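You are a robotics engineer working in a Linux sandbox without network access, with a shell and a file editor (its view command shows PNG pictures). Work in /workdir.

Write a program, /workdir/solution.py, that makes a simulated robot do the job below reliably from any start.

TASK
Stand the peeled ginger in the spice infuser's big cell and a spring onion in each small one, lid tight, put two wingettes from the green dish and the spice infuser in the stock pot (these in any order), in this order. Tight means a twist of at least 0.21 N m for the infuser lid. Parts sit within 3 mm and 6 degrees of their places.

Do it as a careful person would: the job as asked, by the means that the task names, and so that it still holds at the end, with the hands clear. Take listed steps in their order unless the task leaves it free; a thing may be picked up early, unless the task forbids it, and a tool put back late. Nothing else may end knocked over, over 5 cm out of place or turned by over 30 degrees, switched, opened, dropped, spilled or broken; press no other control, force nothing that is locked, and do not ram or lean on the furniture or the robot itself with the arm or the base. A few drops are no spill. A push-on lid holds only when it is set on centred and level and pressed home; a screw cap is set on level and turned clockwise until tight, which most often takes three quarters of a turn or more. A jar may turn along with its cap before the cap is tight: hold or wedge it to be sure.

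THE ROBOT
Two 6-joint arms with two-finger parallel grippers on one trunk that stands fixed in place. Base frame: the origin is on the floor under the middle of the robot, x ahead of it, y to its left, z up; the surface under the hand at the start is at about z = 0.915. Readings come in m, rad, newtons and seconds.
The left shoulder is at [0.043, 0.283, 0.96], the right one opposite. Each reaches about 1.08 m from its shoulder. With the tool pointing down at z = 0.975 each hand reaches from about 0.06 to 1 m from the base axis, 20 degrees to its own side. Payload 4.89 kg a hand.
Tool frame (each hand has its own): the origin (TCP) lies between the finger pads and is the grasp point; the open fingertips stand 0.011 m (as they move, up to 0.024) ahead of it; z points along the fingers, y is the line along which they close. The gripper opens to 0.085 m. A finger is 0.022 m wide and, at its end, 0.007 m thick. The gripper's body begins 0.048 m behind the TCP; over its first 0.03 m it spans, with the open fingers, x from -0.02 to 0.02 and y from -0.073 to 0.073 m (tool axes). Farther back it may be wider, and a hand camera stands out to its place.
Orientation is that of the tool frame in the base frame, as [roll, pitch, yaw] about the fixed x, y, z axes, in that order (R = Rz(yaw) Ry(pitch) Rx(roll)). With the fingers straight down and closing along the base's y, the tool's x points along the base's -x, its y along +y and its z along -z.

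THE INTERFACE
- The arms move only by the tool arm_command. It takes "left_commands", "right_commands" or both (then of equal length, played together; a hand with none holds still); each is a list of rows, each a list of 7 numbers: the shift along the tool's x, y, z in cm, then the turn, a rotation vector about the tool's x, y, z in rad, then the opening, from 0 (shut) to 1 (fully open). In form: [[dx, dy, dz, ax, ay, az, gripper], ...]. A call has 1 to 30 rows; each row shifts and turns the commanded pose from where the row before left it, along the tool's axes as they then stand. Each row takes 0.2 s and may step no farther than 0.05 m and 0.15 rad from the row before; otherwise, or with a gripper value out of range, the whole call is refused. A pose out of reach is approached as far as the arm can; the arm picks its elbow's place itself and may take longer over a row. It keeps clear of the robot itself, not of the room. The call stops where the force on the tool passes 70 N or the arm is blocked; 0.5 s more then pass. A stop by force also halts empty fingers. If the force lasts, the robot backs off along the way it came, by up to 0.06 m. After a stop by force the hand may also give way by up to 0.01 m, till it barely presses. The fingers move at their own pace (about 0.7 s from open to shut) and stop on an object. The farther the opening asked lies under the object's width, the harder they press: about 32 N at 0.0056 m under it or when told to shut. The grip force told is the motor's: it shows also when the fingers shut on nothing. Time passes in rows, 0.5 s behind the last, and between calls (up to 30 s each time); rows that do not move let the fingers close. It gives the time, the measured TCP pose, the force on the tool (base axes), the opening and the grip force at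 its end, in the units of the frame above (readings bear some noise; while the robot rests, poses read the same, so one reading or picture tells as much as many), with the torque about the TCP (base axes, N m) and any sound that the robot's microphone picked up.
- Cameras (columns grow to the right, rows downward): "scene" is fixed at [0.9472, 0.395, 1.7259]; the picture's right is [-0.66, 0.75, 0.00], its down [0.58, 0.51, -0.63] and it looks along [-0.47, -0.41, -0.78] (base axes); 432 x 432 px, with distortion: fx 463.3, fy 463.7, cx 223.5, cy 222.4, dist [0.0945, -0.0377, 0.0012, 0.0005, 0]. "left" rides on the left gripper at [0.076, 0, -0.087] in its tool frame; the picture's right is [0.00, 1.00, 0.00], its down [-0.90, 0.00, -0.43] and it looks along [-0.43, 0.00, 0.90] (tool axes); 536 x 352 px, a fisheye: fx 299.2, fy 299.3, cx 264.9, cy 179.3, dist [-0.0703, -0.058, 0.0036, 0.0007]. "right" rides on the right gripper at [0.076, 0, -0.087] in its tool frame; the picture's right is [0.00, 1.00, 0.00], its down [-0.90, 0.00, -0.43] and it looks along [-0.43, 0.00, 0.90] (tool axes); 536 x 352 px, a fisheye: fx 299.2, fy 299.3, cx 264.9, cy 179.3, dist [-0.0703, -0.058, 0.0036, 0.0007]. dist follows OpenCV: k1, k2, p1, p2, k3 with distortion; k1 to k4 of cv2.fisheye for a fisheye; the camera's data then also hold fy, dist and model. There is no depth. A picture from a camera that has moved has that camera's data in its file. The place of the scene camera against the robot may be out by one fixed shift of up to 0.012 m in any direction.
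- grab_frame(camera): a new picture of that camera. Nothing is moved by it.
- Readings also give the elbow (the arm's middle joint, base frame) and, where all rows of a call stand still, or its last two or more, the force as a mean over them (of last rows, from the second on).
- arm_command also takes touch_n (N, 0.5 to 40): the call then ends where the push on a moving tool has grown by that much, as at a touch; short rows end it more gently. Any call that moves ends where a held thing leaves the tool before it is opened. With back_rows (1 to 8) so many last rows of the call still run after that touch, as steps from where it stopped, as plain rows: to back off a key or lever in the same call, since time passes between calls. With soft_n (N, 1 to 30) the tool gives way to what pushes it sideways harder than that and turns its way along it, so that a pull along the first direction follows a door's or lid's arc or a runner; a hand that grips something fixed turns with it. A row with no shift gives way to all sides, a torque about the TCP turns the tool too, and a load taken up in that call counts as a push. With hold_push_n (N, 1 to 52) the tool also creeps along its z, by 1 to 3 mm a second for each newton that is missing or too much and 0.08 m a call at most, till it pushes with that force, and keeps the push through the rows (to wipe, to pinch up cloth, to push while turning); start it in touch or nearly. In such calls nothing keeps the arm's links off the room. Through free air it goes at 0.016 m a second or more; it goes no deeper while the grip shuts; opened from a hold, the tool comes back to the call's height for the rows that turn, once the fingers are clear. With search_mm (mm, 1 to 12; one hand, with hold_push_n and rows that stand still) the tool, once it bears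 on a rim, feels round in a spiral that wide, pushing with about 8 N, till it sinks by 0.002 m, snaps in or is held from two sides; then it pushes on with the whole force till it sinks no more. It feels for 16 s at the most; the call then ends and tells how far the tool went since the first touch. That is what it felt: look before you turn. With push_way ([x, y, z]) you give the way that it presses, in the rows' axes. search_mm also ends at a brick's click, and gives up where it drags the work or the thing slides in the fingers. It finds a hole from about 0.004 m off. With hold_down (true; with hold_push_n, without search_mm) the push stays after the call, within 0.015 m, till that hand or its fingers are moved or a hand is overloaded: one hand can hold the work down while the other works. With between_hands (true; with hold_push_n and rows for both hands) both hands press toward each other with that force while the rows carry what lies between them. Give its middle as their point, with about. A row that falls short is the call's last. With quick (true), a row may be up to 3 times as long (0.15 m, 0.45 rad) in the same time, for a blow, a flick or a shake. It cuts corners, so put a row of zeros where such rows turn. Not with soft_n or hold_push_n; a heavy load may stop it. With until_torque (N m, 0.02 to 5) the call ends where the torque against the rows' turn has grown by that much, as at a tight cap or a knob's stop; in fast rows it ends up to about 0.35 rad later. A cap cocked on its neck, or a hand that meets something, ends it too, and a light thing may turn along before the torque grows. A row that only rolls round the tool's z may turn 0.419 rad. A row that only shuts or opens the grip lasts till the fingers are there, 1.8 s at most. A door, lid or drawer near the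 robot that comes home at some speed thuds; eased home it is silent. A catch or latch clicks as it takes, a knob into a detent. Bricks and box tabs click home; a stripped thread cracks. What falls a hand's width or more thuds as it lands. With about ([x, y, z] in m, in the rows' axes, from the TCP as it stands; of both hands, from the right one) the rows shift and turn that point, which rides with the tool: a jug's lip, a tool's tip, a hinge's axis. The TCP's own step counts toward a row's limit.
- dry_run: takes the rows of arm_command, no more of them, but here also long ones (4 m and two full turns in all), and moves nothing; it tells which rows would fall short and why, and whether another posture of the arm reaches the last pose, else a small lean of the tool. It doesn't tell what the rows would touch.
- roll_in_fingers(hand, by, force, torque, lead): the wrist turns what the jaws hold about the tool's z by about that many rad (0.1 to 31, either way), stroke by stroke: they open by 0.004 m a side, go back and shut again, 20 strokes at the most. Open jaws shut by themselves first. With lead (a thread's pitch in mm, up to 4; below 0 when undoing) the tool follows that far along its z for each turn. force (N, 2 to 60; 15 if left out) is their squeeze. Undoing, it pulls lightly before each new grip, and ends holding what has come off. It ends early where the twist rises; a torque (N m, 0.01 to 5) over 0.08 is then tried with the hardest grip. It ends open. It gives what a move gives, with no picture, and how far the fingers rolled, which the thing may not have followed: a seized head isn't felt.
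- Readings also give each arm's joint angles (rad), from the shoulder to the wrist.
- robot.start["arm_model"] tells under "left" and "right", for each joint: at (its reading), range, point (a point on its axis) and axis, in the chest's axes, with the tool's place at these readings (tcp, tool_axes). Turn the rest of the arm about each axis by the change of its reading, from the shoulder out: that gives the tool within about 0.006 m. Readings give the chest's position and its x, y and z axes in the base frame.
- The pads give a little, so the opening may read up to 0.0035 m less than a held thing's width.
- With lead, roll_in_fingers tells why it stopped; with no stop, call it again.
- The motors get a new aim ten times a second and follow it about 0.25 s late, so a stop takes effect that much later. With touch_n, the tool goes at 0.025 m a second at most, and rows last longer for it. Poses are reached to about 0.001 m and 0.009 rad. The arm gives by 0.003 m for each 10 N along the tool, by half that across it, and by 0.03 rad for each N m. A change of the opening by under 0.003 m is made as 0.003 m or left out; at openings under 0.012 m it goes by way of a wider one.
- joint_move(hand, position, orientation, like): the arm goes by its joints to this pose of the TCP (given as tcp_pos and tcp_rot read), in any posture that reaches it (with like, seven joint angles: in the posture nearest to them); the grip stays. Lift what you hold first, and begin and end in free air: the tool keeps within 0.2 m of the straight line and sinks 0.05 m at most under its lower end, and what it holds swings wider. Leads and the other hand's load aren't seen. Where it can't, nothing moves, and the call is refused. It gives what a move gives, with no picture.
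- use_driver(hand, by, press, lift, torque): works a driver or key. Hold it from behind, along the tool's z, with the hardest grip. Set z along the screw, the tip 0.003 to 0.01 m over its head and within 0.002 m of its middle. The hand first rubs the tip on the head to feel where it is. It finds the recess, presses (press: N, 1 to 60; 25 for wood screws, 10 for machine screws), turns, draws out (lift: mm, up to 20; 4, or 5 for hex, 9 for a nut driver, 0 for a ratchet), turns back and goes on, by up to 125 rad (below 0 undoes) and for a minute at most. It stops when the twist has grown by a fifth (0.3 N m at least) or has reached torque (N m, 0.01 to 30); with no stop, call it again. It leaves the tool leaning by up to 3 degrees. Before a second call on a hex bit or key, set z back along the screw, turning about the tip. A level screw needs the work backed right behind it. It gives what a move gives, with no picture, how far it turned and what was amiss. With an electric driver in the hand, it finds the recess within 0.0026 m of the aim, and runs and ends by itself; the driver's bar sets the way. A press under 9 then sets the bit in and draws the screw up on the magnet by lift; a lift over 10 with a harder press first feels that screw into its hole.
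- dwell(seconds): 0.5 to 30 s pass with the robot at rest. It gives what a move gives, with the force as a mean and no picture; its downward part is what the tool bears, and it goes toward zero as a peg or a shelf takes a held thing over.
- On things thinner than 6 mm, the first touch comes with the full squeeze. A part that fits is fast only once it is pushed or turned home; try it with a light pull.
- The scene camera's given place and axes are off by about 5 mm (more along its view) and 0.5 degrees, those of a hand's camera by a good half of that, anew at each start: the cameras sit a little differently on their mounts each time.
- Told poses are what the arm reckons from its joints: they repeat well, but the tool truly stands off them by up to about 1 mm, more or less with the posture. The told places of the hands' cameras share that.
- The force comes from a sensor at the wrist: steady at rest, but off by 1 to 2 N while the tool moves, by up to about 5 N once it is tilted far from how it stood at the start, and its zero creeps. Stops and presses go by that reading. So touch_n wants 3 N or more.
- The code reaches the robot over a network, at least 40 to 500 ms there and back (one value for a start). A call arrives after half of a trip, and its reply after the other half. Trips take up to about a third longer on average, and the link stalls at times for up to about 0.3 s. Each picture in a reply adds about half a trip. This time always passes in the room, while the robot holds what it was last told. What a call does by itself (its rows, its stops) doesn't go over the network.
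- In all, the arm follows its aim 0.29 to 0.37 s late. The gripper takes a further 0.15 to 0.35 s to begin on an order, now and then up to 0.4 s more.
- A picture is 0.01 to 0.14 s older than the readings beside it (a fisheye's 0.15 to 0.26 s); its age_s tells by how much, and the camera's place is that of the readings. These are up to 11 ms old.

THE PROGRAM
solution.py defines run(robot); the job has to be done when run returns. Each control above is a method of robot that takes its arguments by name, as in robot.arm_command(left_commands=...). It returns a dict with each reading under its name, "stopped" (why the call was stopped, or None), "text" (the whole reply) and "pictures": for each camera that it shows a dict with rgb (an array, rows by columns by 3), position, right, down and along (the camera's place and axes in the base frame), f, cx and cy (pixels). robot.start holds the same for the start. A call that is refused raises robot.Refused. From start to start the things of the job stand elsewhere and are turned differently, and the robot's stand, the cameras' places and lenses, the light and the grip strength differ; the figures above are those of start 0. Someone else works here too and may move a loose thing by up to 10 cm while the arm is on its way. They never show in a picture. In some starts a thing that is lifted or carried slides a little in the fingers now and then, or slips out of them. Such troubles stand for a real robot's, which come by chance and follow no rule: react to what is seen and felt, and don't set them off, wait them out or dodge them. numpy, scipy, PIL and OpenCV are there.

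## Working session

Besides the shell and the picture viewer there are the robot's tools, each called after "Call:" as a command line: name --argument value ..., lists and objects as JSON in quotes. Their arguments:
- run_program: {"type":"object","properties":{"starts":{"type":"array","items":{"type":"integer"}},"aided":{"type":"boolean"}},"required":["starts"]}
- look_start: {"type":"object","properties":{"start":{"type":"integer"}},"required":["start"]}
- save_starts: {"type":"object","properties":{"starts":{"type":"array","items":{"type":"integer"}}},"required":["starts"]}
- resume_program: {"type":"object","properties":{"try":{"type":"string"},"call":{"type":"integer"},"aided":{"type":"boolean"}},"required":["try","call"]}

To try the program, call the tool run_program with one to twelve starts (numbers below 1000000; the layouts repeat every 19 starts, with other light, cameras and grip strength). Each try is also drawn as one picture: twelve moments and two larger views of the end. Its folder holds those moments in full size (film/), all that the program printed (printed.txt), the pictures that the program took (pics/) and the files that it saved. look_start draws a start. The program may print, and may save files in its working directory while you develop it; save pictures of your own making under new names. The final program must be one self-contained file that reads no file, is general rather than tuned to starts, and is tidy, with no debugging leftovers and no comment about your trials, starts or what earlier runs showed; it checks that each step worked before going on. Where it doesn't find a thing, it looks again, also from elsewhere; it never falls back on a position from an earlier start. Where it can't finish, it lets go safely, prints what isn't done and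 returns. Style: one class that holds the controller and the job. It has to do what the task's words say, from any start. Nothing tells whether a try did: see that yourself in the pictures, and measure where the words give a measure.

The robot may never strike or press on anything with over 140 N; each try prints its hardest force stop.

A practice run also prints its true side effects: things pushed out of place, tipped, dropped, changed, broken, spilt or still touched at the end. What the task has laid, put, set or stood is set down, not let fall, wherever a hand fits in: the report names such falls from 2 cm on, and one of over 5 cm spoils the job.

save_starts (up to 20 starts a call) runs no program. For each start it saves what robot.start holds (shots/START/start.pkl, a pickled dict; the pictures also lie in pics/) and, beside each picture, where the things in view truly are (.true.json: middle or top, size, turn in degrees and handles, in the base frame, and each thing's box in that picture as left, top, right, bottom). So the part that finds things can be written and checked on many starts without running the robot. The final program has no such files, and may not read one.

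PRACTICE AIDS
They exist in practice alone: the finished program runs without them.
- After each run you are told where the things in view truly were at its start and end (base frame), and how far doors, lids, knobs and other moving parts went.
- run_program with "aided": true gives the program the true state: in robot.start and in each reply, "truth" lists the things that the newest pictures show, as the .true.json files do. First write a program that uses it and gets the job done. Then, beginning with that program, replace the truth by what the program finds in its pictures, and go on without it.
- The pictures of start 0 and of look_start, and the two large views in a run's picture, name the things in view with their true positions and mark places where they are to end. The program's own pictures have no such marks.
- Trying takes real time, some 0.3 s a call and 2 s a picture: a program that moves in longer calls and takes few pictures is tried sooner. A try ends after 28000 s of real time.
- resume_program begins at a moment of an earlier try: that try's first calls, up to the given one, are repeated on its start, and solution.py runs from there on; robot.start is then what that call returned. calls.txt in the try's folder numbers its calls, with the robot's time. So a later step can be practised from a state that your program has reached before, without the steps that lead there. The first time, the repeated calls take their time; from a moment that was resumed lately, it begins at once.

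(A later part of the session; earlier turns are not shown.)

View /tmp/s.png

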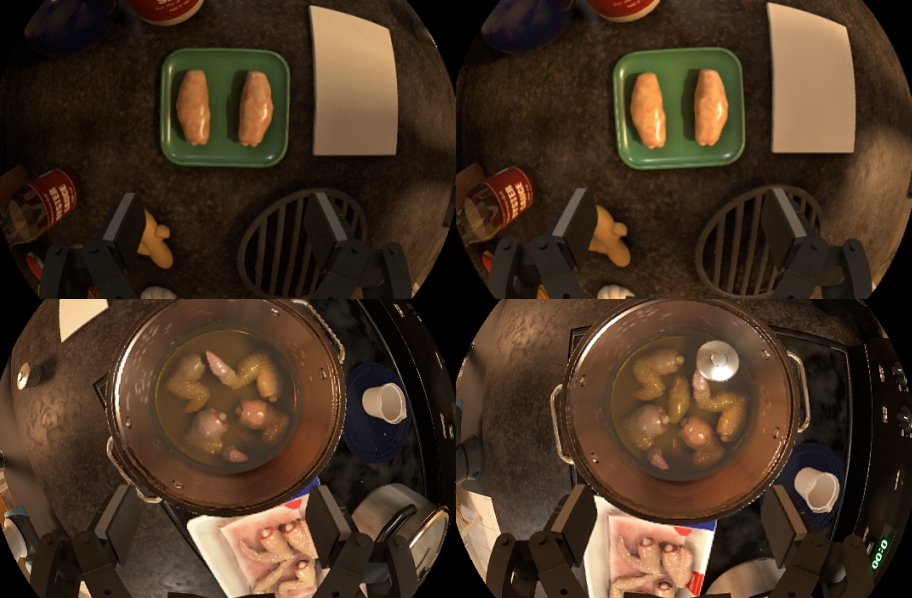

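```bash
cd /workdir && wc -l dev/p*.py && cat dev/p1_head.py
```

```text
  320 dev/p1_head.py
  451 dev/p2_vision.py
  656 dev/p3_job.py
   67 dev/p4_dev.py
   10 dev/potpos.py
 1504 total
"""Fill the spice infuser, screw its lid tight, and put it and two wingettes in the stock pot.

The left hand works at the board and the dish. The right hand holds the infuser
against the final twist and serves the pot. Lengths are in m, angles in rad.
"""
from itertools import combinations, product
from types import SimpleNamespace as Record

import cv2
import numpy as np
from scipy import ndimage
from scipy.optimize import least_squares, minimize
from scipy.spatial.transform import Rotation

HANDS = ('left', 'right')
WIDE_OPEN = 0.085
FULL_STRETCH = 0.805
ARM_GIVE = 0.0003  # per newton along the tool
HAND_CAMERA = np.array([0.076, 0.0, -0.087])
UP = np.array([0.0, 0.0, 1.0])

# Heights in the base frame.
COUNTER = 0.915
BOARD = COUNTER + 0.008
DISH_FLOOR = COUNTER + 0.005
DIVIDERS = COUNTER + 0.053
RIM = COUNTER + 0.059
LID_LOOSE = COUNTER + 0.054
LID_TIGHT = COUNTER + 0.051
POT_FLOOR = COUNTER + 0.005
POT_RIM = COUNTER + 0.175
CANISTER_TOP = COUNTER + 0.151
CRUISE = COUNTER + 0.135

# Each loose thing: its half widths, its height, and how far over its foot the fingertips grip.
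SHAPES = {
    'ginger': Record(radii=(0.008, 0.015), height=0.049, pinch=0.041),
    'onion': Record(radii=(0.0065, 0.0065), height=0.049, pinch=0.041),
    'lid': Record(radii=(0.03, 0.03), height=0.028, pinch=0.0175),
    'infuser': Record(radii=(0.027, 0.027), height=0.06, pinch=0.036),
    'closed infuser': Record(radii=(0.03, 0.03), height=0.079, pinch=0.0685),
    'wingette': Record(radii=(0.038, 0.017), height=0.022, pinch=0.003),
}
PIECES = ('ginger', 'onion')
LID_RADIUS, SKIRT_HEIGHT, KNOB_RADIUS = 0.03, 0.0115, 0.011
POT_INSIDE, POT_OUTSIDE = 0.11, 0.13

# What goes in each cell, its bearing from the middle small cell, its distance from the axis.
CELLS = [Record(kind='ginger', bearing=np.pi, out=0.0118)]
CELLS += [Record(kind='onion', bearing=turn * np.pi / 3, out=0.0164) for turn in (-1, 0, 1)]

# The sides of the two flat things, and the height at which their outlines show.
SLABS = {'board': (0.13, 0.18, BOARD), 'dish': (0.125, 0.135, DISH_FLOOR + 0.004)}

# The counter's colour as (warm, tint), by which the cameras' white balance is set.
COUNTER_COLOUR = (0.28, 0.12)

# The twist in N m that the lid has to bear: the 0.21 asked for, with a margin for the sensor.
TIGHT = 0.33


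# ---------------------------------------------------------------- geometry

def at(xy, z):
    return np.array([xy[0], xy[1], z], float)


def heading(angle):
    return np.array([np.cos(angle), np.sin(angle)]).T


def bearing(vector):
    return np.arctan2(vector[1], vector[0])


def gap(a, b):
    return float(np.hypot(a[0] - b[0], a[1] - b[1]))


def wrap(angle, period=2 * np.pi):
    return (angle + period / 2) % period - period / 2


def turned(vector):
    return cv2.Rodrigues(np.array(vector, float))[0]


def turn_between(first, second):
    return Rotation.from_matrix(first.T @ second).as_rotvec()


def all_round(count):
    return np.arange(count) * 2 * np.pi / count


def circle(radius, z=0.0, count=48):
    return np.c_[heading(all_round(count)) * radius, np.full(count, z)]


def grid(centre, z, half, step):
    """Points of a level square; rows run along x and columns along y."""
    ticks = np.arange(-round(half / step), round(half / step) + 1) * step
    x, y = np.meshgrid(centre[0] + ticks, centre[1] + ticks, indexing='ij')
    return np.stack([x, y, np.full_like(x, z)], -1)


def spots(centre, half, step):
    return grid(centre, 0, half, step)[..., :2].reshape(-1, 2)


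def outline(kind, count=32):
    """The lower and upper edge of a thing in its own frame, whose origin is its foot."""
    shape = SHAPES[kind]
    return np.vstack([circle(np.array(shape.radii), z, count) for z in (0, shape.height)])


def make_thing(kind, foot, axes, **more):
    """A loose thing in a pose. Seen from above, it lies within radius of the line xy +- spine."""
    points = foot + outline(kind) @ axes.T
    xy = points.mean(0)[:2]
    ways = np.linalg.svd(points[:, :2] - xy, full_matrices=False)[2]
    long, wide = ((points[:, :2] - xy) @ ways.T).max(0)
    return Record(kind=kind, foot=foot, axes=axes, yaw=bearing(axes[:, 0]), xy=xy,
                  tilt=np.arccos(np.clip(axes[2, 2], -1, 1)), top=points[:, 2].max(),
                  radius=wide, spine=ways[0] * (long - wide), **more)


def cell_place(infuser, cell):
    return infuser.xy + heading(infuser.yaw + cell.bearing) * cell.out


# ---------------------------------------------------------------- hands and arms

def tool_axes(yaw, lean=(0.0, 0.0)):
    """Fingers down, the camera looking toward yaw, the fingertips swung toward lean."""
    return turned([lean[1], -lean[0], 0]) @ turned(UP * yaw) * [-1, 1, -1]


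def yaw_and_lean(axes):
    z = axes[:, 2]
    lean = heading(bearing(z)) * np.arctan2(np.hypot(z[0], z[1]), -z[2])
    return bearing(-turned([-lean[1], lean[0], 0]) @ axes[:, 0]), lean


def fingertip(opening):
    """How far the fingertips stand ahead of the TCP."""
    return np.sqrt(0.0572 ** 2 - (opening / 2 - 0.0062) ** 2) - 0.0332


def posture(hand, position, axes):
    """The arm's azimuth, its stretch, its last joint's roll, and where its wrist joints are."""
    side = 1 if hand == 'left' else -1
    shoulder = np.array([0.06, 0.42 * side, 0.96])
    wrist = position - 0.242 * axes[:, 2] - shoulder
    azimuth = bearing(wrist) + side * np.arcsin(0.134 / max(np.hypot(*wrist[:2]), 0.14))
    across = at(heading(azimuth + np.pi / 2), 0)
    roll = np.arctan2(-across @ axes[:, 0], across @ axes[:, 1])
    joints = wrist + axes[:, :2] @ heading(roll) * 0.1 + np.outer([0, 0.067, 0.134], side * across)
    return Record(azimuth=azimuth, stretch=np.linalg.norm(joints[-1]), roll=roll,
                  joints=shoulder + joints)


def reaches(hand, position, axes):
    arm = posture(hand, position, axes)
    return 0.22 < arm.stretch < FULL_STRETCH and abs(arm.roll) < 2.9


def within_reach(hand, position, axes):
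    """The position, drawn toward the shoulder if the arm does not stretch that far."""
    for _ in range(3):
        arm = posture(hand, position, axes)
        excess = max(arm.stretch + 0.002 - FULL_STRETCH, 0)
        position = position - at(heading(arm.azimuth), 0) * 1.2 * excess
    return position


def path(hand, start, end, step):
    """Poses along a straight line, the wrist rolling the way round that its joint allows."""
    ends = []
    for position, axes in (start, end):
        arm = posture(hand, position, axes)
        yaw, lean = yaw_and_lean(axes)
        rolled = arm.azimuth + arm.roll
        ends.append(np.r_[position, rolled + wrap(yaw - rolled), lean])
    change = ends[1] - ends[0]
    count = max(np.linalg.norm(change[:3]) / step, (abs(change[3]) + np.hypot(*change[4:])) / 0.14)
    return [(x[:3], tool_axes(x[3], x[4:])) for x in np.linspace(*ends, int(count) + 2)[1:]]


def hand_balls(opening):
    """The hand as balls (x, y, z, radius) in the tool frame."""
    tip = fingertip(opening)
    balls = [(0, 0, z, 0.044) for z in (-0.11, -0.15, -0.19, -0.24)]
    balls += [(0, 0, -0.07, 0.025), (0.083, 0, -0.1, 0.028), (0.055, 0, -0.12, 0.02)]
    for side in (-1, 1):
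        balls += [(x, side * (opening / 2 + 0.004), tip - back, 0.005)
                  for x in (-0.007, 0.007) for back in (0.004, 0.018, 0.032)]
        balls += [(0, side * (opening / 2 + 0.01), tip - 0.052, 0.017),
                  (0, side * (0.033 + 0.27 * opening), -0.042, 0.019),
                  (0, side * 0.052, -0.066, 0.022), (0, side * 0.026, -0.07, 0.025)]
    return np.array(balls)


def loaded_balls(load):
    points = load.foot + outline(load.kind, 16) @ load.axes.T
    return np.vstack([hand_balls(load.width + 0.012), np.c_[points, np.zeros(32)]])


def clearances(hand, balls, position, axes, things):
    """The gap that the hand and the wrist keep from each thing; the pot is hollow."""
    points = np.vstack([position + balls[:, :3] @ axes.T, posture(hand, position, axes).joints])
    radii = np.r_[balls[:, 3], [0.05] * 3]
    gaps = [1.0]
    for thing in things:
        offsets = points[:, :2] - thing.xy
        along = np.clip(offsets @ thing.spine / (thing.spine @ thing.spine + 1e-9), -1, 1)
        out = np.hypot(*(offsets - np.outer(along, thing.spine)).T) - thing.radius
        if thing.kind == 'pot':
            out = np.maximum(out, POT_INSIDE - POT_OUTSIDE - out)
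        over = points[:, 2] - thing.top
        apart = np.where((out > 0) & (over > 0), np.hypot(out, over), np.maximum(out, over))
        gaps.append((apart - radii).min())
    return np.array(gaps)


def best_option(hand, options, things):
    """The cheapest of the options whose positions the arm reaches with room to spare."""
    best, least = None, np.inf
    for option in sorted(options, key=lambda option: option.cost):
        if option.cost >= least:
            break
        gaps = 1.0
        for position in option.positions:
            gaps = np.minimum(gaps, clearances(hand, option.balls, position, option.axes, things))
            cost = option.cost + 4 * np.exp(-gaps / 0.006).sum()
            if gaps.min() < 0 or cost >= least or not reaches(hand, position, option.axes):
                break
        else:
            best, least = option, cost
    return best


def grasp_of(thing, yaw, lean):
    """The grip with this yaw and lean in the thing's frame, and a place to look at it from."""
    shape = SHAPES[thing.kind]
    by_knob = thing.kind in ('lid', 'closed infuser')
    width = 2 * (KNOB_RADIUS if by_knob else np.linalg.norm(shape.radii * heading(yaw)[::-1]))
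    opening = width + (0.016 if thing.kind == 'wingette' else 0.024)
    axes = thing.axes @ tool_axes(yaw, lean)
    position = thing.foot + thing.axes[:, 2] * shape.pinch - axes[:, 2] * fingertip(width)
    corner = 0.011 * abs(axes[2, 0]) + width / 2 * abs(axes[2, 1])
    if thing.tilt > 1:
        position[2] += max(corner + 0.002 - shape.radii[0], 0)
    else:
        position[2] += 0.6 * corner
    lookout = at(position - 0.02 * axes[:, 0], thing.top + min(0.025 + shape.height, 0.06))
    return Record(thing=thing, positions=[position, lookout], axes=axes, width=width,
                  opening=opening, balls=hand_balls(opening), cost=6 * np.hypot(*lean))


def grasps(thing):
    """Ways to grip a thing. One that lies is gripped at a slant, so that it can be stood up."""
    if thing.tilt > 1:
        head = thing.foot + thing.axes[:, 2] * SHAPES[thing.kind].height
        ways_up = [thing, make_thing(thing.kind, head, thing.axes * [1, -1, -1])]
        return [grasp_of(way, 0.0, (np.pi / 4, 0.0)) for way in ways_up]
    leans = np.linspace(-0.5, 0.5, 11)
    if thing.kind == 'wingette':
        return [grasp_of(thing, yaw, lean) for yaw in (0, np.pi)
                for lean in product(leans, 0.4 * leans)]
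    yaws = (-np.pi / 2, np.pi / 2) if thing.kind == 'ginger' else all_round(24)
    return [grasp_of(thing, yaw, lean * heading(yaw)) for yaw, lean in product(yaws, leans)]


def load_of(grasp):
    """What the hand holds after that grasp, with its foot and its axes in the tool frame."""
    thing = grasp.thing
    return Record(kind=thing.kind, width=grasp.width, axes=grasp.axes.T @ thing.axes,
                  foot=(thing.foot - grasp.positions[0]) @ grasp.axes)


def placing(load, foot, yaw):
    """The tool's pose that stands the load upright with its foot there."""
    axes = turned(UP * yaw) @ load.axes.T
    return foot - axes @ load.foot, axes


def pot_options(pot, load, axes, heap, tried=()):
    """The best places in the pot for the load with the hand in these axes, but for those tried.

    The infuser wants bare floor; a wingette wants a low spot near the middle. The positions of
    an option lead from the floor up past the meat, and from there over the rim.
    """
    balls, foot, pose = loaded_balls(load), axes @ load.foot, axes @ load.axes
    radii = np.array(SHAPES[load.kind].radii)
    sole = np.vstack([circle(radii * share, count=16) for share in (0.45, 0.75, 0.9)]) @ pose.T
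    z = POT_FLOOR - foot[2] - sole[:, 2].min()
    parts = balls[:, :3] @ axes.T + at(-foot, z)
    inside = parts[:, 2] < POT_RIM + 0.01
    places = spots(pot.xy, 0.072, 0.003)
    out = np.linalg.norm(places[:, None] + parts[inside, :2] - pot.xy, axis=2) + balls[inside, 3]
    places = places[out.max(1) < POT_INSIDE - 0.003]
    for xy in tried:
        places = places[np.linalg.norm(places - xy, axis=1) > 0.012]
    if load.kind == 'wingette':
        fingers = np.array(list(product((-0.011, 0.011), (-0.026, 0.026), [0]))) @ pose.T
        meat = heap(places[:, None] + np.vstack([sole, *[fingers] * 2])[:, :2])
        costs = (14 * np.cbrt((meat ** 3).mean(1)) + 4 * np.hypot(*pose[:2, 2])
                 + 150 * np.maximum(np.linalg.norm(places - pot.xy, axis=1) - 0.025, 0))
    else:
        meat = heap(places[:, None] + sole[:, :2])
        costs = 60 * np.sqrt(meat).mean(1) + 6 * np.hypot(*axes[:2, 2])
    for k in np.argsort(costs)[:30:10]:
        bottom = at(places[k] - foot[:2], z)
        top = at(bottom[:2] - 0.3 * (places[k] - pot.xy), z + POT_RIM + 0.022 - POT_FLOOR)
        way_out = np.linspace(bottom + UP * 0.06, within_reach('right', top, axes), 5)
        yield Record(positions=[bottom, *way_out], axes=axes, balls=balls, cost=costs[k],
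                     xy=places[k])
```

```bash
cd /workdir && cat dev/p2_vision.py
```

```text
# ---------------------------------------------------------------- cameras

def mounted(view, mount):
    """The view with its camera shifted and turned by mount, in the camera's own axes."""
    return Record(**{**vars(view), 'origin': view.origin + view.axes @ mount[:3],
                     'axes': view.axes @ turned(mount[3:])})


def make_view(picture, tuning, tool=None):
    """A picture with its camera, its colour measures and the pixels that no finger hides."""
    axes = np.array([picture[name] for name in ('right', 'down', 'along')]).T
    colour = cv2.GaussianBlur(np.asarray(picture['rgb'], np.float32), (0, 0), 0.7)
    red, green, blue = np.log(colour + 4).transpose(2, 0, 1)
    view = Record(origin=np.array(picture['position'], float),
                  axes=Rotation.from_matrix(axes).as_matrix(),
                  matrix=np.array([[picture['f'], 0, picture['cx']],
                                   [0, picture['fy'], picture['cy']], [0, 0, 1]], float),
                  dist=np.array(picture['dist'], float), fisheye=picture['model'] == 'fisheye',
                  light=np.log(colour.mean(2) + 8), warm=red - green - tuning.cast[0],
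                  tint=2 * green - red - blue - tuning.cast[1], tool=tool)
    view = mounted(view, tuning.mount)
    rows, columns = np.indices(red.shape)
    view.clear = np.float32(np.hypot(columns - picture['cx'], rows - picture['cy'])
                            < 0.85 * picture['f'])
    if tool is not None:
        tip, half = fingertip(tool.opening), tool.opening / 2
        boxes = [((-0.013, 0.013), (half - 0.001, half + 0.01), (tip + 0.001, tip - 0.05)),
                 ((-0.02, 0.02), (half - 0.004, half + 0.04), (tip - 0.036, -0.05)),
                 ((-0.02, 0.02), (0, 0.078), (-0.04, -0.075))]
        for box, side in product(boxes, (-1, 1)):
            corners = np.array(list(product(*box))) * [1, side, 1]
            pixels = project(view, tool.position + corners @ tool.axes.T)
            cv2.fillConvexPoly(view.clear, cv2.convexHull(np.int32(pixels.round())), 0)
    return view


def project(view, points):
    x, y, z = np.moveaxis((points - view.origin) @ view.axes, -1, 0)
    k = view.dist
    if view.fisheye:
        radius = np.hypot(x, y) + 1e-12
        angle = np.minimum(np.arctan2(radius, z), 1.2)
        scale = angle * np.polyval([*k[::-1], 1], angle ** 2) / radius
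        u, v = x * scale, y * scale
    else:
        x, y = x / z, y / z
        square = np.minimum(x * x + y * y, 1.0)
        scale = np.polyval([k[4], k[1], k[0], 1], square)
        u = x * scale + 2 * k[2] * x * y + k[3] * (square + 2 * x * x)
        v = y * scale + 2 * k[3] * x * y + k[2] * (square + 2 * y * y)
    return np.stack([u, v], -1) * np.diag(view.matrix)[:2] + view.matrix[:2, 2]


def on_plane(view, pixels, z):
    undistort = cv2.fisheye.undistortPoints if view.fisheye else cv2.undistortPoints
    flat = undistort(np.array(pixels, float).reshape(-1, 1, 2), view.matrix, view.dist)[:, 0]
    rays = np.c_[flat, np.ones(len(flat))] @ view.axes.T
    return view.origin + rays * (z - view.origin[2]) / np.minimum(rays[:, 2:], -0.05)


def sample(image, pixels):
    flat = pixels.reshape(-1, 2)
    values = ndimage.map_coordinates(np.asarray(image, np.float32), flat.T[::-1], order=1)
    return values.reshape(pixels.shape[:-1])


def grain_matches(views, centre, reach):
    """Pixel pairs at which two views show the same patch of the counter's grain."""
    step, half = 0.0008, 16
    points = grid(centre, COUNTER, 0.14, step)
    grains, usable, matches = [], [], []
    for view in views:
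        pixels = project(view, points)
        light = sample(view.light, pixels)
        grain = cv2.GaussianBlur(light, (0, 0), 0.8) - cv2.GaussianBlur(light, (0, 0), 5)
        grains.append(np.clip(grain, -0.15, 0.15))
        usable.append(ndimage.minimum_filter(sample(view.clear, pixels), 2 * half + 9) > 0.9)
    wide = half + reach
    ticks = range(wide, len(points) - wide, 20)
    for i, j in combinations(range(len(views)), 2):
        first, second = [], []
        for r, c in product(ticks, ticks):
            if not (usable[i][r, c] and usable[j][r, c]):
                continue
            fit = cv2.matchTemplate(grains[j][r - wide:r + wide + 1, c - wide:c + wide + 1],
                                    grains[i][r - half:r + half + 1, c - half:c + half + 1],
                                    cv2.TM_CCOEFF_NORMED)
            u, v = np.unravel_index(fit.argmax(), fit.shape)
            if fit[u, v] > 0.55 and 0 < min(u, v) and max(u, v) < 2 * reach:
                fine = [(a - b) / (2 * (a + b - 2 * m) - 1e-9)
                        for a, m, b in (fit[u - 1:u + 2, v], fit[u, v - 1:v + 2])]
                first.append(points[r, c])
                second.append(points[r, c] + at(np.add([u, v], fine) - reach, 0) * step)
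        if first:
            matches.append((i, project(views[i], np.array(first)),
                            j, project(views[j], np.array(second))))
    return matches


def find_mount(views, centre):
    """How a hand camera truly sits: the correction that makes its views of the counter agree."""
    def misfit(mount):
        moved = [mounted(view, mount) for view in views]
        apart = [on_plane(moved[i], a, COUNTER) - on_plane(moved[j], b, COUNTER)
                 for i, a, j, b in matches]
        return np.r_[np.concatenate(apart)[:, :2].ravel(), np.repeat(mount, 100) * 0.03]

    mount = np.zeros(6)
    for reach, scale in ((22, 0.0015), (4, 0.0003)):
        matches = grain_matches([mounted(view, mount) for view in views], centre, reach)
        if sum(len(match[1]) for match in matches) < 60:
            return None
        fit = least_squares(misfit, mount, loss='cauchy', f_scale=scale, x_scale=0.003, gtol=None)
        mount = fit.x
    return mount if np.median(np.abs(fit.fun)) < 0.0006 else None


# ---------------------------------------------------------------- finding things by colour

def find_cast(view, points):
    """By how much the camera's colours are off, going by points that mostly show the counter."""
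    pixels = project(view, points)
    pixels = pixels[sample(view.clear, pixels) > 0.9]
    return np.median([sample(view.warm, pixels), sample(view.tint, pixels)], 1) - COUNTER_COLOUR


def colour_of(view, kind):
    """A picture that is positive where the view has the colour of that kind of thing."""
    warm, tint = view.warm, view.tint
    bright = view.light - np.percentile(view.light[view.clear > 0], 30)
    tests = {'onion': (tint - warm - 0.3, 0.2 - warm, tint + 2.4 * warm),
             'ginger': (tint - 0.38, warm - 0.2),
             'dish': (tint - 0.3, 0.1 - warm, 0.7 - tint - 2 * warm),
             'board': (bright - 0.75, 0.3 - tint, 0.38 - warm),
             'steel': (bright - 0.4, 0.4 - np.abs(tint)),
             'canister': (warm - 0.75, -0.3 - tint),
             'wingette': (bright - 0.45, warm - 0.4 * tint)}
    return np.min(tests[kind], 0)


def colour_share(views, kind, points):
    """For each point, the share of the views that show it and have that colour there."""
    seen, hits = 0.0, 0.0
    for view in views:
        pixels = project(view, points)
        seen = seen + sample(view.clear, pixels)
        hits = hits + sample(view.clear * (colour_of(view, kind) > 0), pixels)
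    return hits / np.maximum(seen, 1)


def find_slab(view, kind):
    """The board or the dish, as a rectangle of its colour and size: its middle and its corners."""
    def corners(x, margin=0.0):
        halves = (np.array(sides) / 2 + margin) * [[1, 1], [-1, 1], [-1, -1], [1, -1]]
        return x[:2] + halves @ turned(UP * x[2])[:2, :2].T

    def share_along(corners):
        border = np.linspace(corners, np.roll(corners, 1, 0), 30)
        return sample(share, (border - points[0, 0, :2])[..., ::-1] / step).mean()

    def score(x):
        return share_along(corners(x, -0.004)) - share_along(corners(x, 0.004))

    step, (*sides, z) = 0.002, SLABS[kind]
    points = grid((0.7, 0.1), z, 0.45, step)
    share = ndimage.gaussian_filter(colour_share([view], kind, points), 1.5)
    fits = []
    for spot, _ in peaks(ndimage.gaussian_filter(share, 0.03 / step), 30, 0.25)[:3]:
        starts = product(spots(points[spot], 0.024, 0.008), all_round(24) / 2)
        fits.append(climb(score, max((at(*start) for start in starts), key=score), [step, step, 0.05]))
    x, value = max(fits, key=lambda fit: fit[1], default=(None, 0))
    return Record(xy=x[:2], corners=np.float32(corners(x)), score=value) if value > 0.45 else None


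def inset(slab, xy):
    """How far the point lies inside the slab's edge."""
    return cv2.pointPolygonTest(slab.corners, (float(xy[0]), float(xy[1])), True)


def find_canister(views, near):
    """The tall red salt canister, which the hands have to keep clear of."""
    layers = np.array([grid(near, z, 0.3, 0.004) for z in np.linspace(BOARD, CANISTER_TOP, 8)])
    share = ndimage.gaussian_filter(colour_share(views, 'canister', layers).mean(0), 5)
    best = np.unravel_index(share.argmax(), share.shape)
    if share[best] < 0.3:
        return None
    return Record(kind='canister', xy=layers[0][best][:2], spine=np.zeros(2), radius=0.048,
                  top=CANISTER_TOP)


def blobs(view, kind):
    """Patches of that colour, each with its middle and its extent in 32 directions."""
    score = cv2.resize(np.minimum(colour_of(view, kind), view.clear - 0.1), None, fx=2, fy=2)
    mask = cv2.morphologyEx(np.uint8(score > 0), cv2.MORPH_OPEN,
                            cv2.getStructuringElement(cv2.MORPH_ELLIPSE, (7, 7)))
    ways = circle(1, count=32)[:, :2]
    well_clear = ndimage.minimum_filter(view.clear, 3, mode='constant')
    for edge in cv2.findContours(mask, cv2.RETR_EXTERNAL, cv2.CHAIN_APPROX_NONE)[0]:
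        if cv2.contourArea(edge) > 120:
            pixels = edge[:, 0] / 2 - 0.25
            yield Record(middle=pixels.mean(0), ways=ways, extent=(pixels @ ways.T).max(0),
                         whole=sample(well_clear, pixels).min() > 0.5)


def outline_misfit(view, blob, points):
    """By how many pixels the points stand out over the blob, in each direction."""
    return (project(view, points) @ blob.ways.T).max(0) - blob.extent


def fit_piece(view, blob, kind, tilt, yaw, ground):
    """The piece with that tilt whose outline comes nearest to the blob's."""
    def pose(x):
        axes = turned(UP * x[2]) @ turned([0, tilt, 0])
        return at(x, level) - axes[:, 2] * shape.height / 2, axes

    def misfit(x):
        foot, axes = pose(x)
        return np.r_[outline_misfit(view, blob, foot + edges @ axes.T) + x[3], 2 * x[3]]

    shape, edges = SHAPES[kind], outline(kind)
    rise = shape.radii[0] if tilt else shape.height / 2
    level = ground(on_plane(view, blob.middle, BOARD + rise)[0]) + rise
    middle = on_plane(view, blob.middle, level)[0]
    fit = least_squares(misfit, [*middle[:2], yaw, 0], loss='soft_l1', max_nfev=25,
                        x_scale=[0.001, 0.001, 0.1, 1])
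    pixel = np.linalg.norm(middle - view.origin) / view.matrix[0, 0]
    return make_thing(kind, *pose([*fit.x[:2], wrap(fit.x[2], np.pi)]),
                      misfit=pixel * np.sqrt(np.mean(fit.fun ** 2)))


def find_pieces(view, kind, ground):
    """Pieces of ginger or onion, standing or lying; ground(xy) is the height under them."""
    pieces = [min((fit_piece(view, blob, kind, tilt, yaw, ground)
                   for tilt, yaw in product((0, np.pi / 2), (0.0, 1.0, 2.0))),
                  key=lambda piece: piece.misfit * (1 + piece.tilt / 3))
              for blob in blobs(view, kind) if blob.whole]
    return [piece for piece in pieces if piece.misfit < 0.0016]


def find_foot(view, load):
    """Where the foot of a held piece truly is in the tool frame, by the edge of its colour."""
    def tint(margin):
        ring = circle(np.add(SHAPES[load.kind].radii, margin)) @ load.axes.T
        points = view.tool.position + (feet[:, None] + ring[ring[:, 0] > 0]) @ view.tool.axes.T
        return sample(view.tint, project(view, points)).mean(1)

    feet = load.foot + np.outer(np.linspace(-0.01, 0.01, 81), [1, 0, 0])
    edge = tint(-0.0012) - tint(0.0012)
    return feet[edge.argmax()] if edge.max() > 0.1 else None


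def find_wingettes(view, near, half, ground):
    """Wingettes round a place, the most wingette-like first."""
    step, (long, wide) = 0.001, SHAPES['wingette'].radii
    points = grid(near, ground(near) + SHAPES['wingette'].height / 2, half + 0.05, step)
    redness = np.interp(sample(2 * view.warm + view.tint, project(view, points)), [0.4, 1.1], [0, 1])
    flesh = np.float32(redness * colour_share([view], 'wingette', points))
    offsets = grid((0, 0), 0, 0.052, step)[..., :2]
    yaws = np.radians(np.arange(-90, 90, 4))
    scores = []
    for yaw in yaws:
        along, across = offsets @ heading(yaw), offsets @ heading(yaw + np.pi / 2)
        body = np.abs(along / long) ** 2.4 + np.abs(across / wide) ** 2.4 < 1
        halo = (np.hypot(along / (long + 0.012), across / (wide + 0.012)) < 1) & ~body
        scores.append(cv2.filter2D(flesh, -1, np.float32(body / body.sum() - halo / halo.sum())))
    best_yaws = yaws[np.argmax(scores, 0)]
    return [make_thing('wingette', at(points[spot], ground(points[spot])),
                       turned(UP * best_yaws[spot]), score=score)
            for spot, score in peaks(np.max(scores, 0), 25, 0.2 + half / 2)
            if gap(points[spot], near) < half]


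def heap_in_pot(view, pot):
    """A function that tells, from 0 to 1, how much meat shows at points in the pot."""
    step, half = 0.002, 0.13
    points = grid(pot.xy, POT_FLOOR + 0.025, half, step)
    pixels = project(view, points)
    meat = ndimage.gaussian_filter(sample(view.light + 2 * view.warm - view.tint / 2, pixels), 1)
    inside = np.linalg.norm(points[..., :2] - pot.xy, axis=-1) < 0.105
    heap = np.interp(meat, np.percentile(meat[inside], [45, 95]), [0, 1]) * inside
    return lambda places: sample(heap, (places[..., 1::-1] - pot.xy[::-1] + half) / step)


# ---------------------------------------------------------------- finding things by their edges

def peaks(score, apart, least):
    """Local maxima over least with their scores, the highest first."""
    tops = np.argwhere((score == ndimage.maximum_filter(score, 2 * apart + 1)) & (score > least))
    return sorted(((tuple(top), score[tuple(top)]) for top in tops), key=lambda peak: -peak[1])


def ring_places(views, near, half, z, inner, outer, step):
    """Middles of level rings whose edges lie between two radii, the clearest first."""
    points = grid(near, z, half + outer, step)
    offsets = grid((0, 0), 0, outer + step, step)
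    radius = np.hypot(offsets[..., 0], offsets[..., 1])
    twice = 2 * np.arctan2(offsets[..., 1], offsets[..., 0])
    band = (radius >= inner) & (radius <= outer)
    total = 0.0
    for view in views:
        pixels = project(view, points)
        dx, dy = np.gradient(cv2.GaussianBlur(sample(view.light, pixels), (0, 0), 0.7))
        weight = ndimage.minimum_filter(sample(view.clear, pixels), 5) / (dx ** 2 + dy ** 2 + 0.002)
        score = sum(cv2.filter2D(part * weight, -1, np.float32(wave * band / band.sum()),
                                 borderType=cv2.BORDER_CONSTANT)
                    for part, wave in ((dx ** 2 - dy ** 2, np.cos(twice)),
                                       (2 * dx * dy, np.sin(twice))))
        slack = 2 * round((0.003 if view.fisheye else 0.015) / step) + 1
        total = total + 0.8 * ndimage.maximum_filter(score, slack) + 0.2 * score
    return [points[spot][:2] for spot, _ in peaks(total, round(0.015 / step), 0.1)]


def contrast(view, points, others):
    """How much lighter points are than others, between -1 and 1, and 0 where hidden."""
    first, second = project(view, points), project(view, others)
    shown = sample(view.clear, first) * sample(view.clear, second) > 0.99
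    return np.tanh((sample(view.light, first) - sample(view.light, second)) / 0.3) * shown


def climb(score, guess, steps):
    """The nearby maximum of score and its value."""
    simplex = np.vstack([guess, guess + np.diag(steps)])
    fit = minimize(lambda x: -score(x), guess, method='Nelder-Mead',
                   options={'initial_simplex': simplex, 'xatol': 1e-4, 'fatol': 1e-4})
    return fit.x, -fit.fun


def spokes(hub, angles, aside=0.0):
    """Points along the tops of dividers at those angles, or along lines beside them."""
    ways = np.stack([np.cos(angles), np.sin(angles), 0 * angles], -1)[..., None, :]
    return (at(hub, DIVIDERS) + ways * np.linspace(0.005, 0.021, 17)[:, None]
            + np.cross(UP, ways) * aside)


def divider_score(view, hub, yaws):
    """How clearly the dividers show as light lines, for each of these yaws of the infuser."""
    angles = np.add.outer(yaws, np.radians([-90, -30, 30, 90]))
    left, right = (contrast(view, spokes(hub, angles), spokes(hub, angles, aside))
                   for aside in (0.0017, -0.0017))
    return (np.minimum(left, right) + left + right).mean((-1, -2)) / 3


def big_cell_bearing(view, hub, yaw):
    """The dividers look much alike after a sixth of a turn; find the half that has none."""
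    angles = yaw + all_round(6) + np.pi / 6
    light = np.array([sample(view.light, project(view, spokes(hub, angles, aside)))
                      for aside in np.linspace(-0.0028, 0.0028, 9)])
    edges = np.abs(np.median(np.diff(light, 2, axis=0), -1)).sum(0)
    plain = 2 * colour_share([view], 'ginger', spokes(hub, angles)).mean(-1) - np.log(edges + 0.03)
    return wrap(angles[np.argmax(plain + np.roll(plain, 1))] - np.pi / 6)


def fit_infuser(view, guess):
    """The open infuser by its rim and dividers; yaw points to the middle small cell."""
    def rim_score(x):
        crest = at(x, RIM) + circle(0.0255, count=72)
        return np.mean([contrast(view, crest, at(x, RIM) + circle(radius, count=72))
                        for radius in (0.0231, 0.0279)])

    centre, rim = climb(rim_score, max(spots(guess, 0.003, 0.0015), key=rim_score), [0.001] * 2)
    yaws, hubs = np.radians(np.arange(-180, 180, 2)), spots(centre, 0.0014, 0.0007)
    scores = np.array([divider_score(view, hub, yaws) for hub in hubs])
    hub, yaw = np.unravel_index(scores.argmax(), scores.shape)
    x, dividers = climb(lambda x: divider_score(view, x, x[2]), np.r_[hubs[hub], yaws[yaw]],
                        [0.0005, 0.0005, 0.02])
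    axes = turned(UP * (big_cell_bearing(view, x, x[2]) + np.pi))
    return make_thing('infuser', at((centre + x[:2]) / 2, COUNTER), axes, rim=rim, dividers=dividers)


def find_infuser(view, near, half):
    places = ring_places([view], near, half, RIM, 0.023, 0.028, 0.0008)[:3]
    fits = (fit_infuser(view, xy) for xy in places)
    return next((fit for fit in fits if fit.rim > 0.3 and fit.dividers > 0.15), None)


def cell_content(view, infuser, cell):
    """How far the top of the piece in that cell is off its place, and how far turned; or None."""
    def edge(x, margin):
        ring = circle(np.add(SHAPES[cell.kind].radii, margin))
        return at(x, DIVIDERS) + ring @ turned(UP * (infuser.yaw + x[2])).T

    place = cell_place(infuser, cell)
    x, score = climb(lambda x: contrast(view, edge(x, -0.0008), edge(x, 0.0008)).mean(),
                     np.r_[place, 0], [0.001, 0.001, 0.05])
    if score < 0.15 or colour_share([view], cell.kind, edge(x, -0.003)).mean() < 0.6:
        return None
    return Record(off=gap(x, place), turn=x[2] if cell.kind == 'ginger' else 0.0, score=score)


def lid_score(view, foot, axes):
    """How much clearer edges show across the rims of the skirt and the knob than along them."""
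    total = 0.0
    for radius, height, weight in ((LID_RADIUS, SKIRT_HEIGHT, 0.65),
                                   (KNOB_RADIUS, SHAPES['lid'].height - 0.001, 0.35)):
        rim = foot + circle(radius, height, 72) @ axes.T
        out = circle(0.0008, count=72) @ axes.T
        across, along = (np.mean(np.abs(contrast(view, rim - way, rim + way)) ** 0.7)
                         for way in (out, np.roll(out, 18, 0)))
        total += weight * (across - 0.7 * along)
    return total


def find_lid(views, near, half, floor):
    """The lid, knob up, at about that height. With two views, also its height and tilt."""
    def score(x):
        axes = turned([x[3], x[4], 0])
        foot = x[:3] - axes[:, 2] * SKIRT_HEIGHT
        return np.mean([lid_score(view, foot, axes) for view in views])

    z = floor + SKIRT_HEIGHT
    fits = []
    for xy in ring_places(views[-1:], near, half, z, 0.028, 0.032, 0.0008)[:3]:
        if colour_share(views[-1:], 'steel', at(xy, z) + circle(0.021)).mean() < 0.3:
            continue
        sight = (at(xy, z) - views[-1].origin) / (z - views[-1].origin[2])
        if len(views) == 1:
            starts = spots(xy, 0.003, 0.001)
            start = max(starts, key=lambda x: score(np.r_[x, z, 0, 0]))
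            x, value = climb(lambda x: score(np.r_[x, z, 0, 0]), start, [0.001] * 2)
            fits.append((np.r_[x, z, 0, 0], value))
            continue
        tilts = np.vstack([[0, 0], circle(0.23, count=8)[:, :2]])
        starts = [max((np.r_[spot + sight * rise, tilt] for rise in (-0.008, -0.003, 0.0)
                       for spot in grid(xy, z, 0.0015, 0.0015).reshape(-1, 3)), key=score)
                  for tilt in tilts]
        for start in [starts[0]] + sorted(starts[1:], key=score)[-2:]:
            fits.append(climb(score, start, [0.001, 0.001, 0.002, 0.05, 0.05]))
    x, value = max(fits, key=lambda fit: fit[1], default=(None, 0))
    if value < 0.27:
        return None
    axes = turned([x[3], x[4], 0])
    return make_thing('lid', x[:3] - axes[:, 2] * SKIRT_HEIGHT, axes, score=value)


def find_pot(view, near, half):
    """The stock pot by its rim: a plain flange with a change of colour at its outer edge."""
    def rim_score(xy):
        rings = [circle(radius, count=180) for radius in (0.1215, 0.1245, 0.129)]
        pixels = project(view, at(xy, POT_RIM) + rings)
        colours = [sample(image, pixels) for image in (view.light, 3 * view.warm, 2 * view.tint)]
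        change = np.tanh(np.linalg.norm(np.diff(colours, axis=1), axis=0) / 0.4)
        return np.mean((change[1] - change[0]) * sample(view.clear, pixels).min(0))

    fits = [climb(rim_score, max(spots(xy, 0.015, 0.003), key=rim_score), [0.002] * 2)
            for xy in ring_places([view], near, half, POT_RIM, 0.119, 0.129, 0.002)[:2]]
    xy, score = max(fits, key=lambda fit: fit[1], default=(None, 0))
    if score < 0.1:
        return None
    return Record(kind='pot', xy=xy, spine=np.zeros(2), radius=POT_OUTSIDE, top=POT_RIM, score=score)
```

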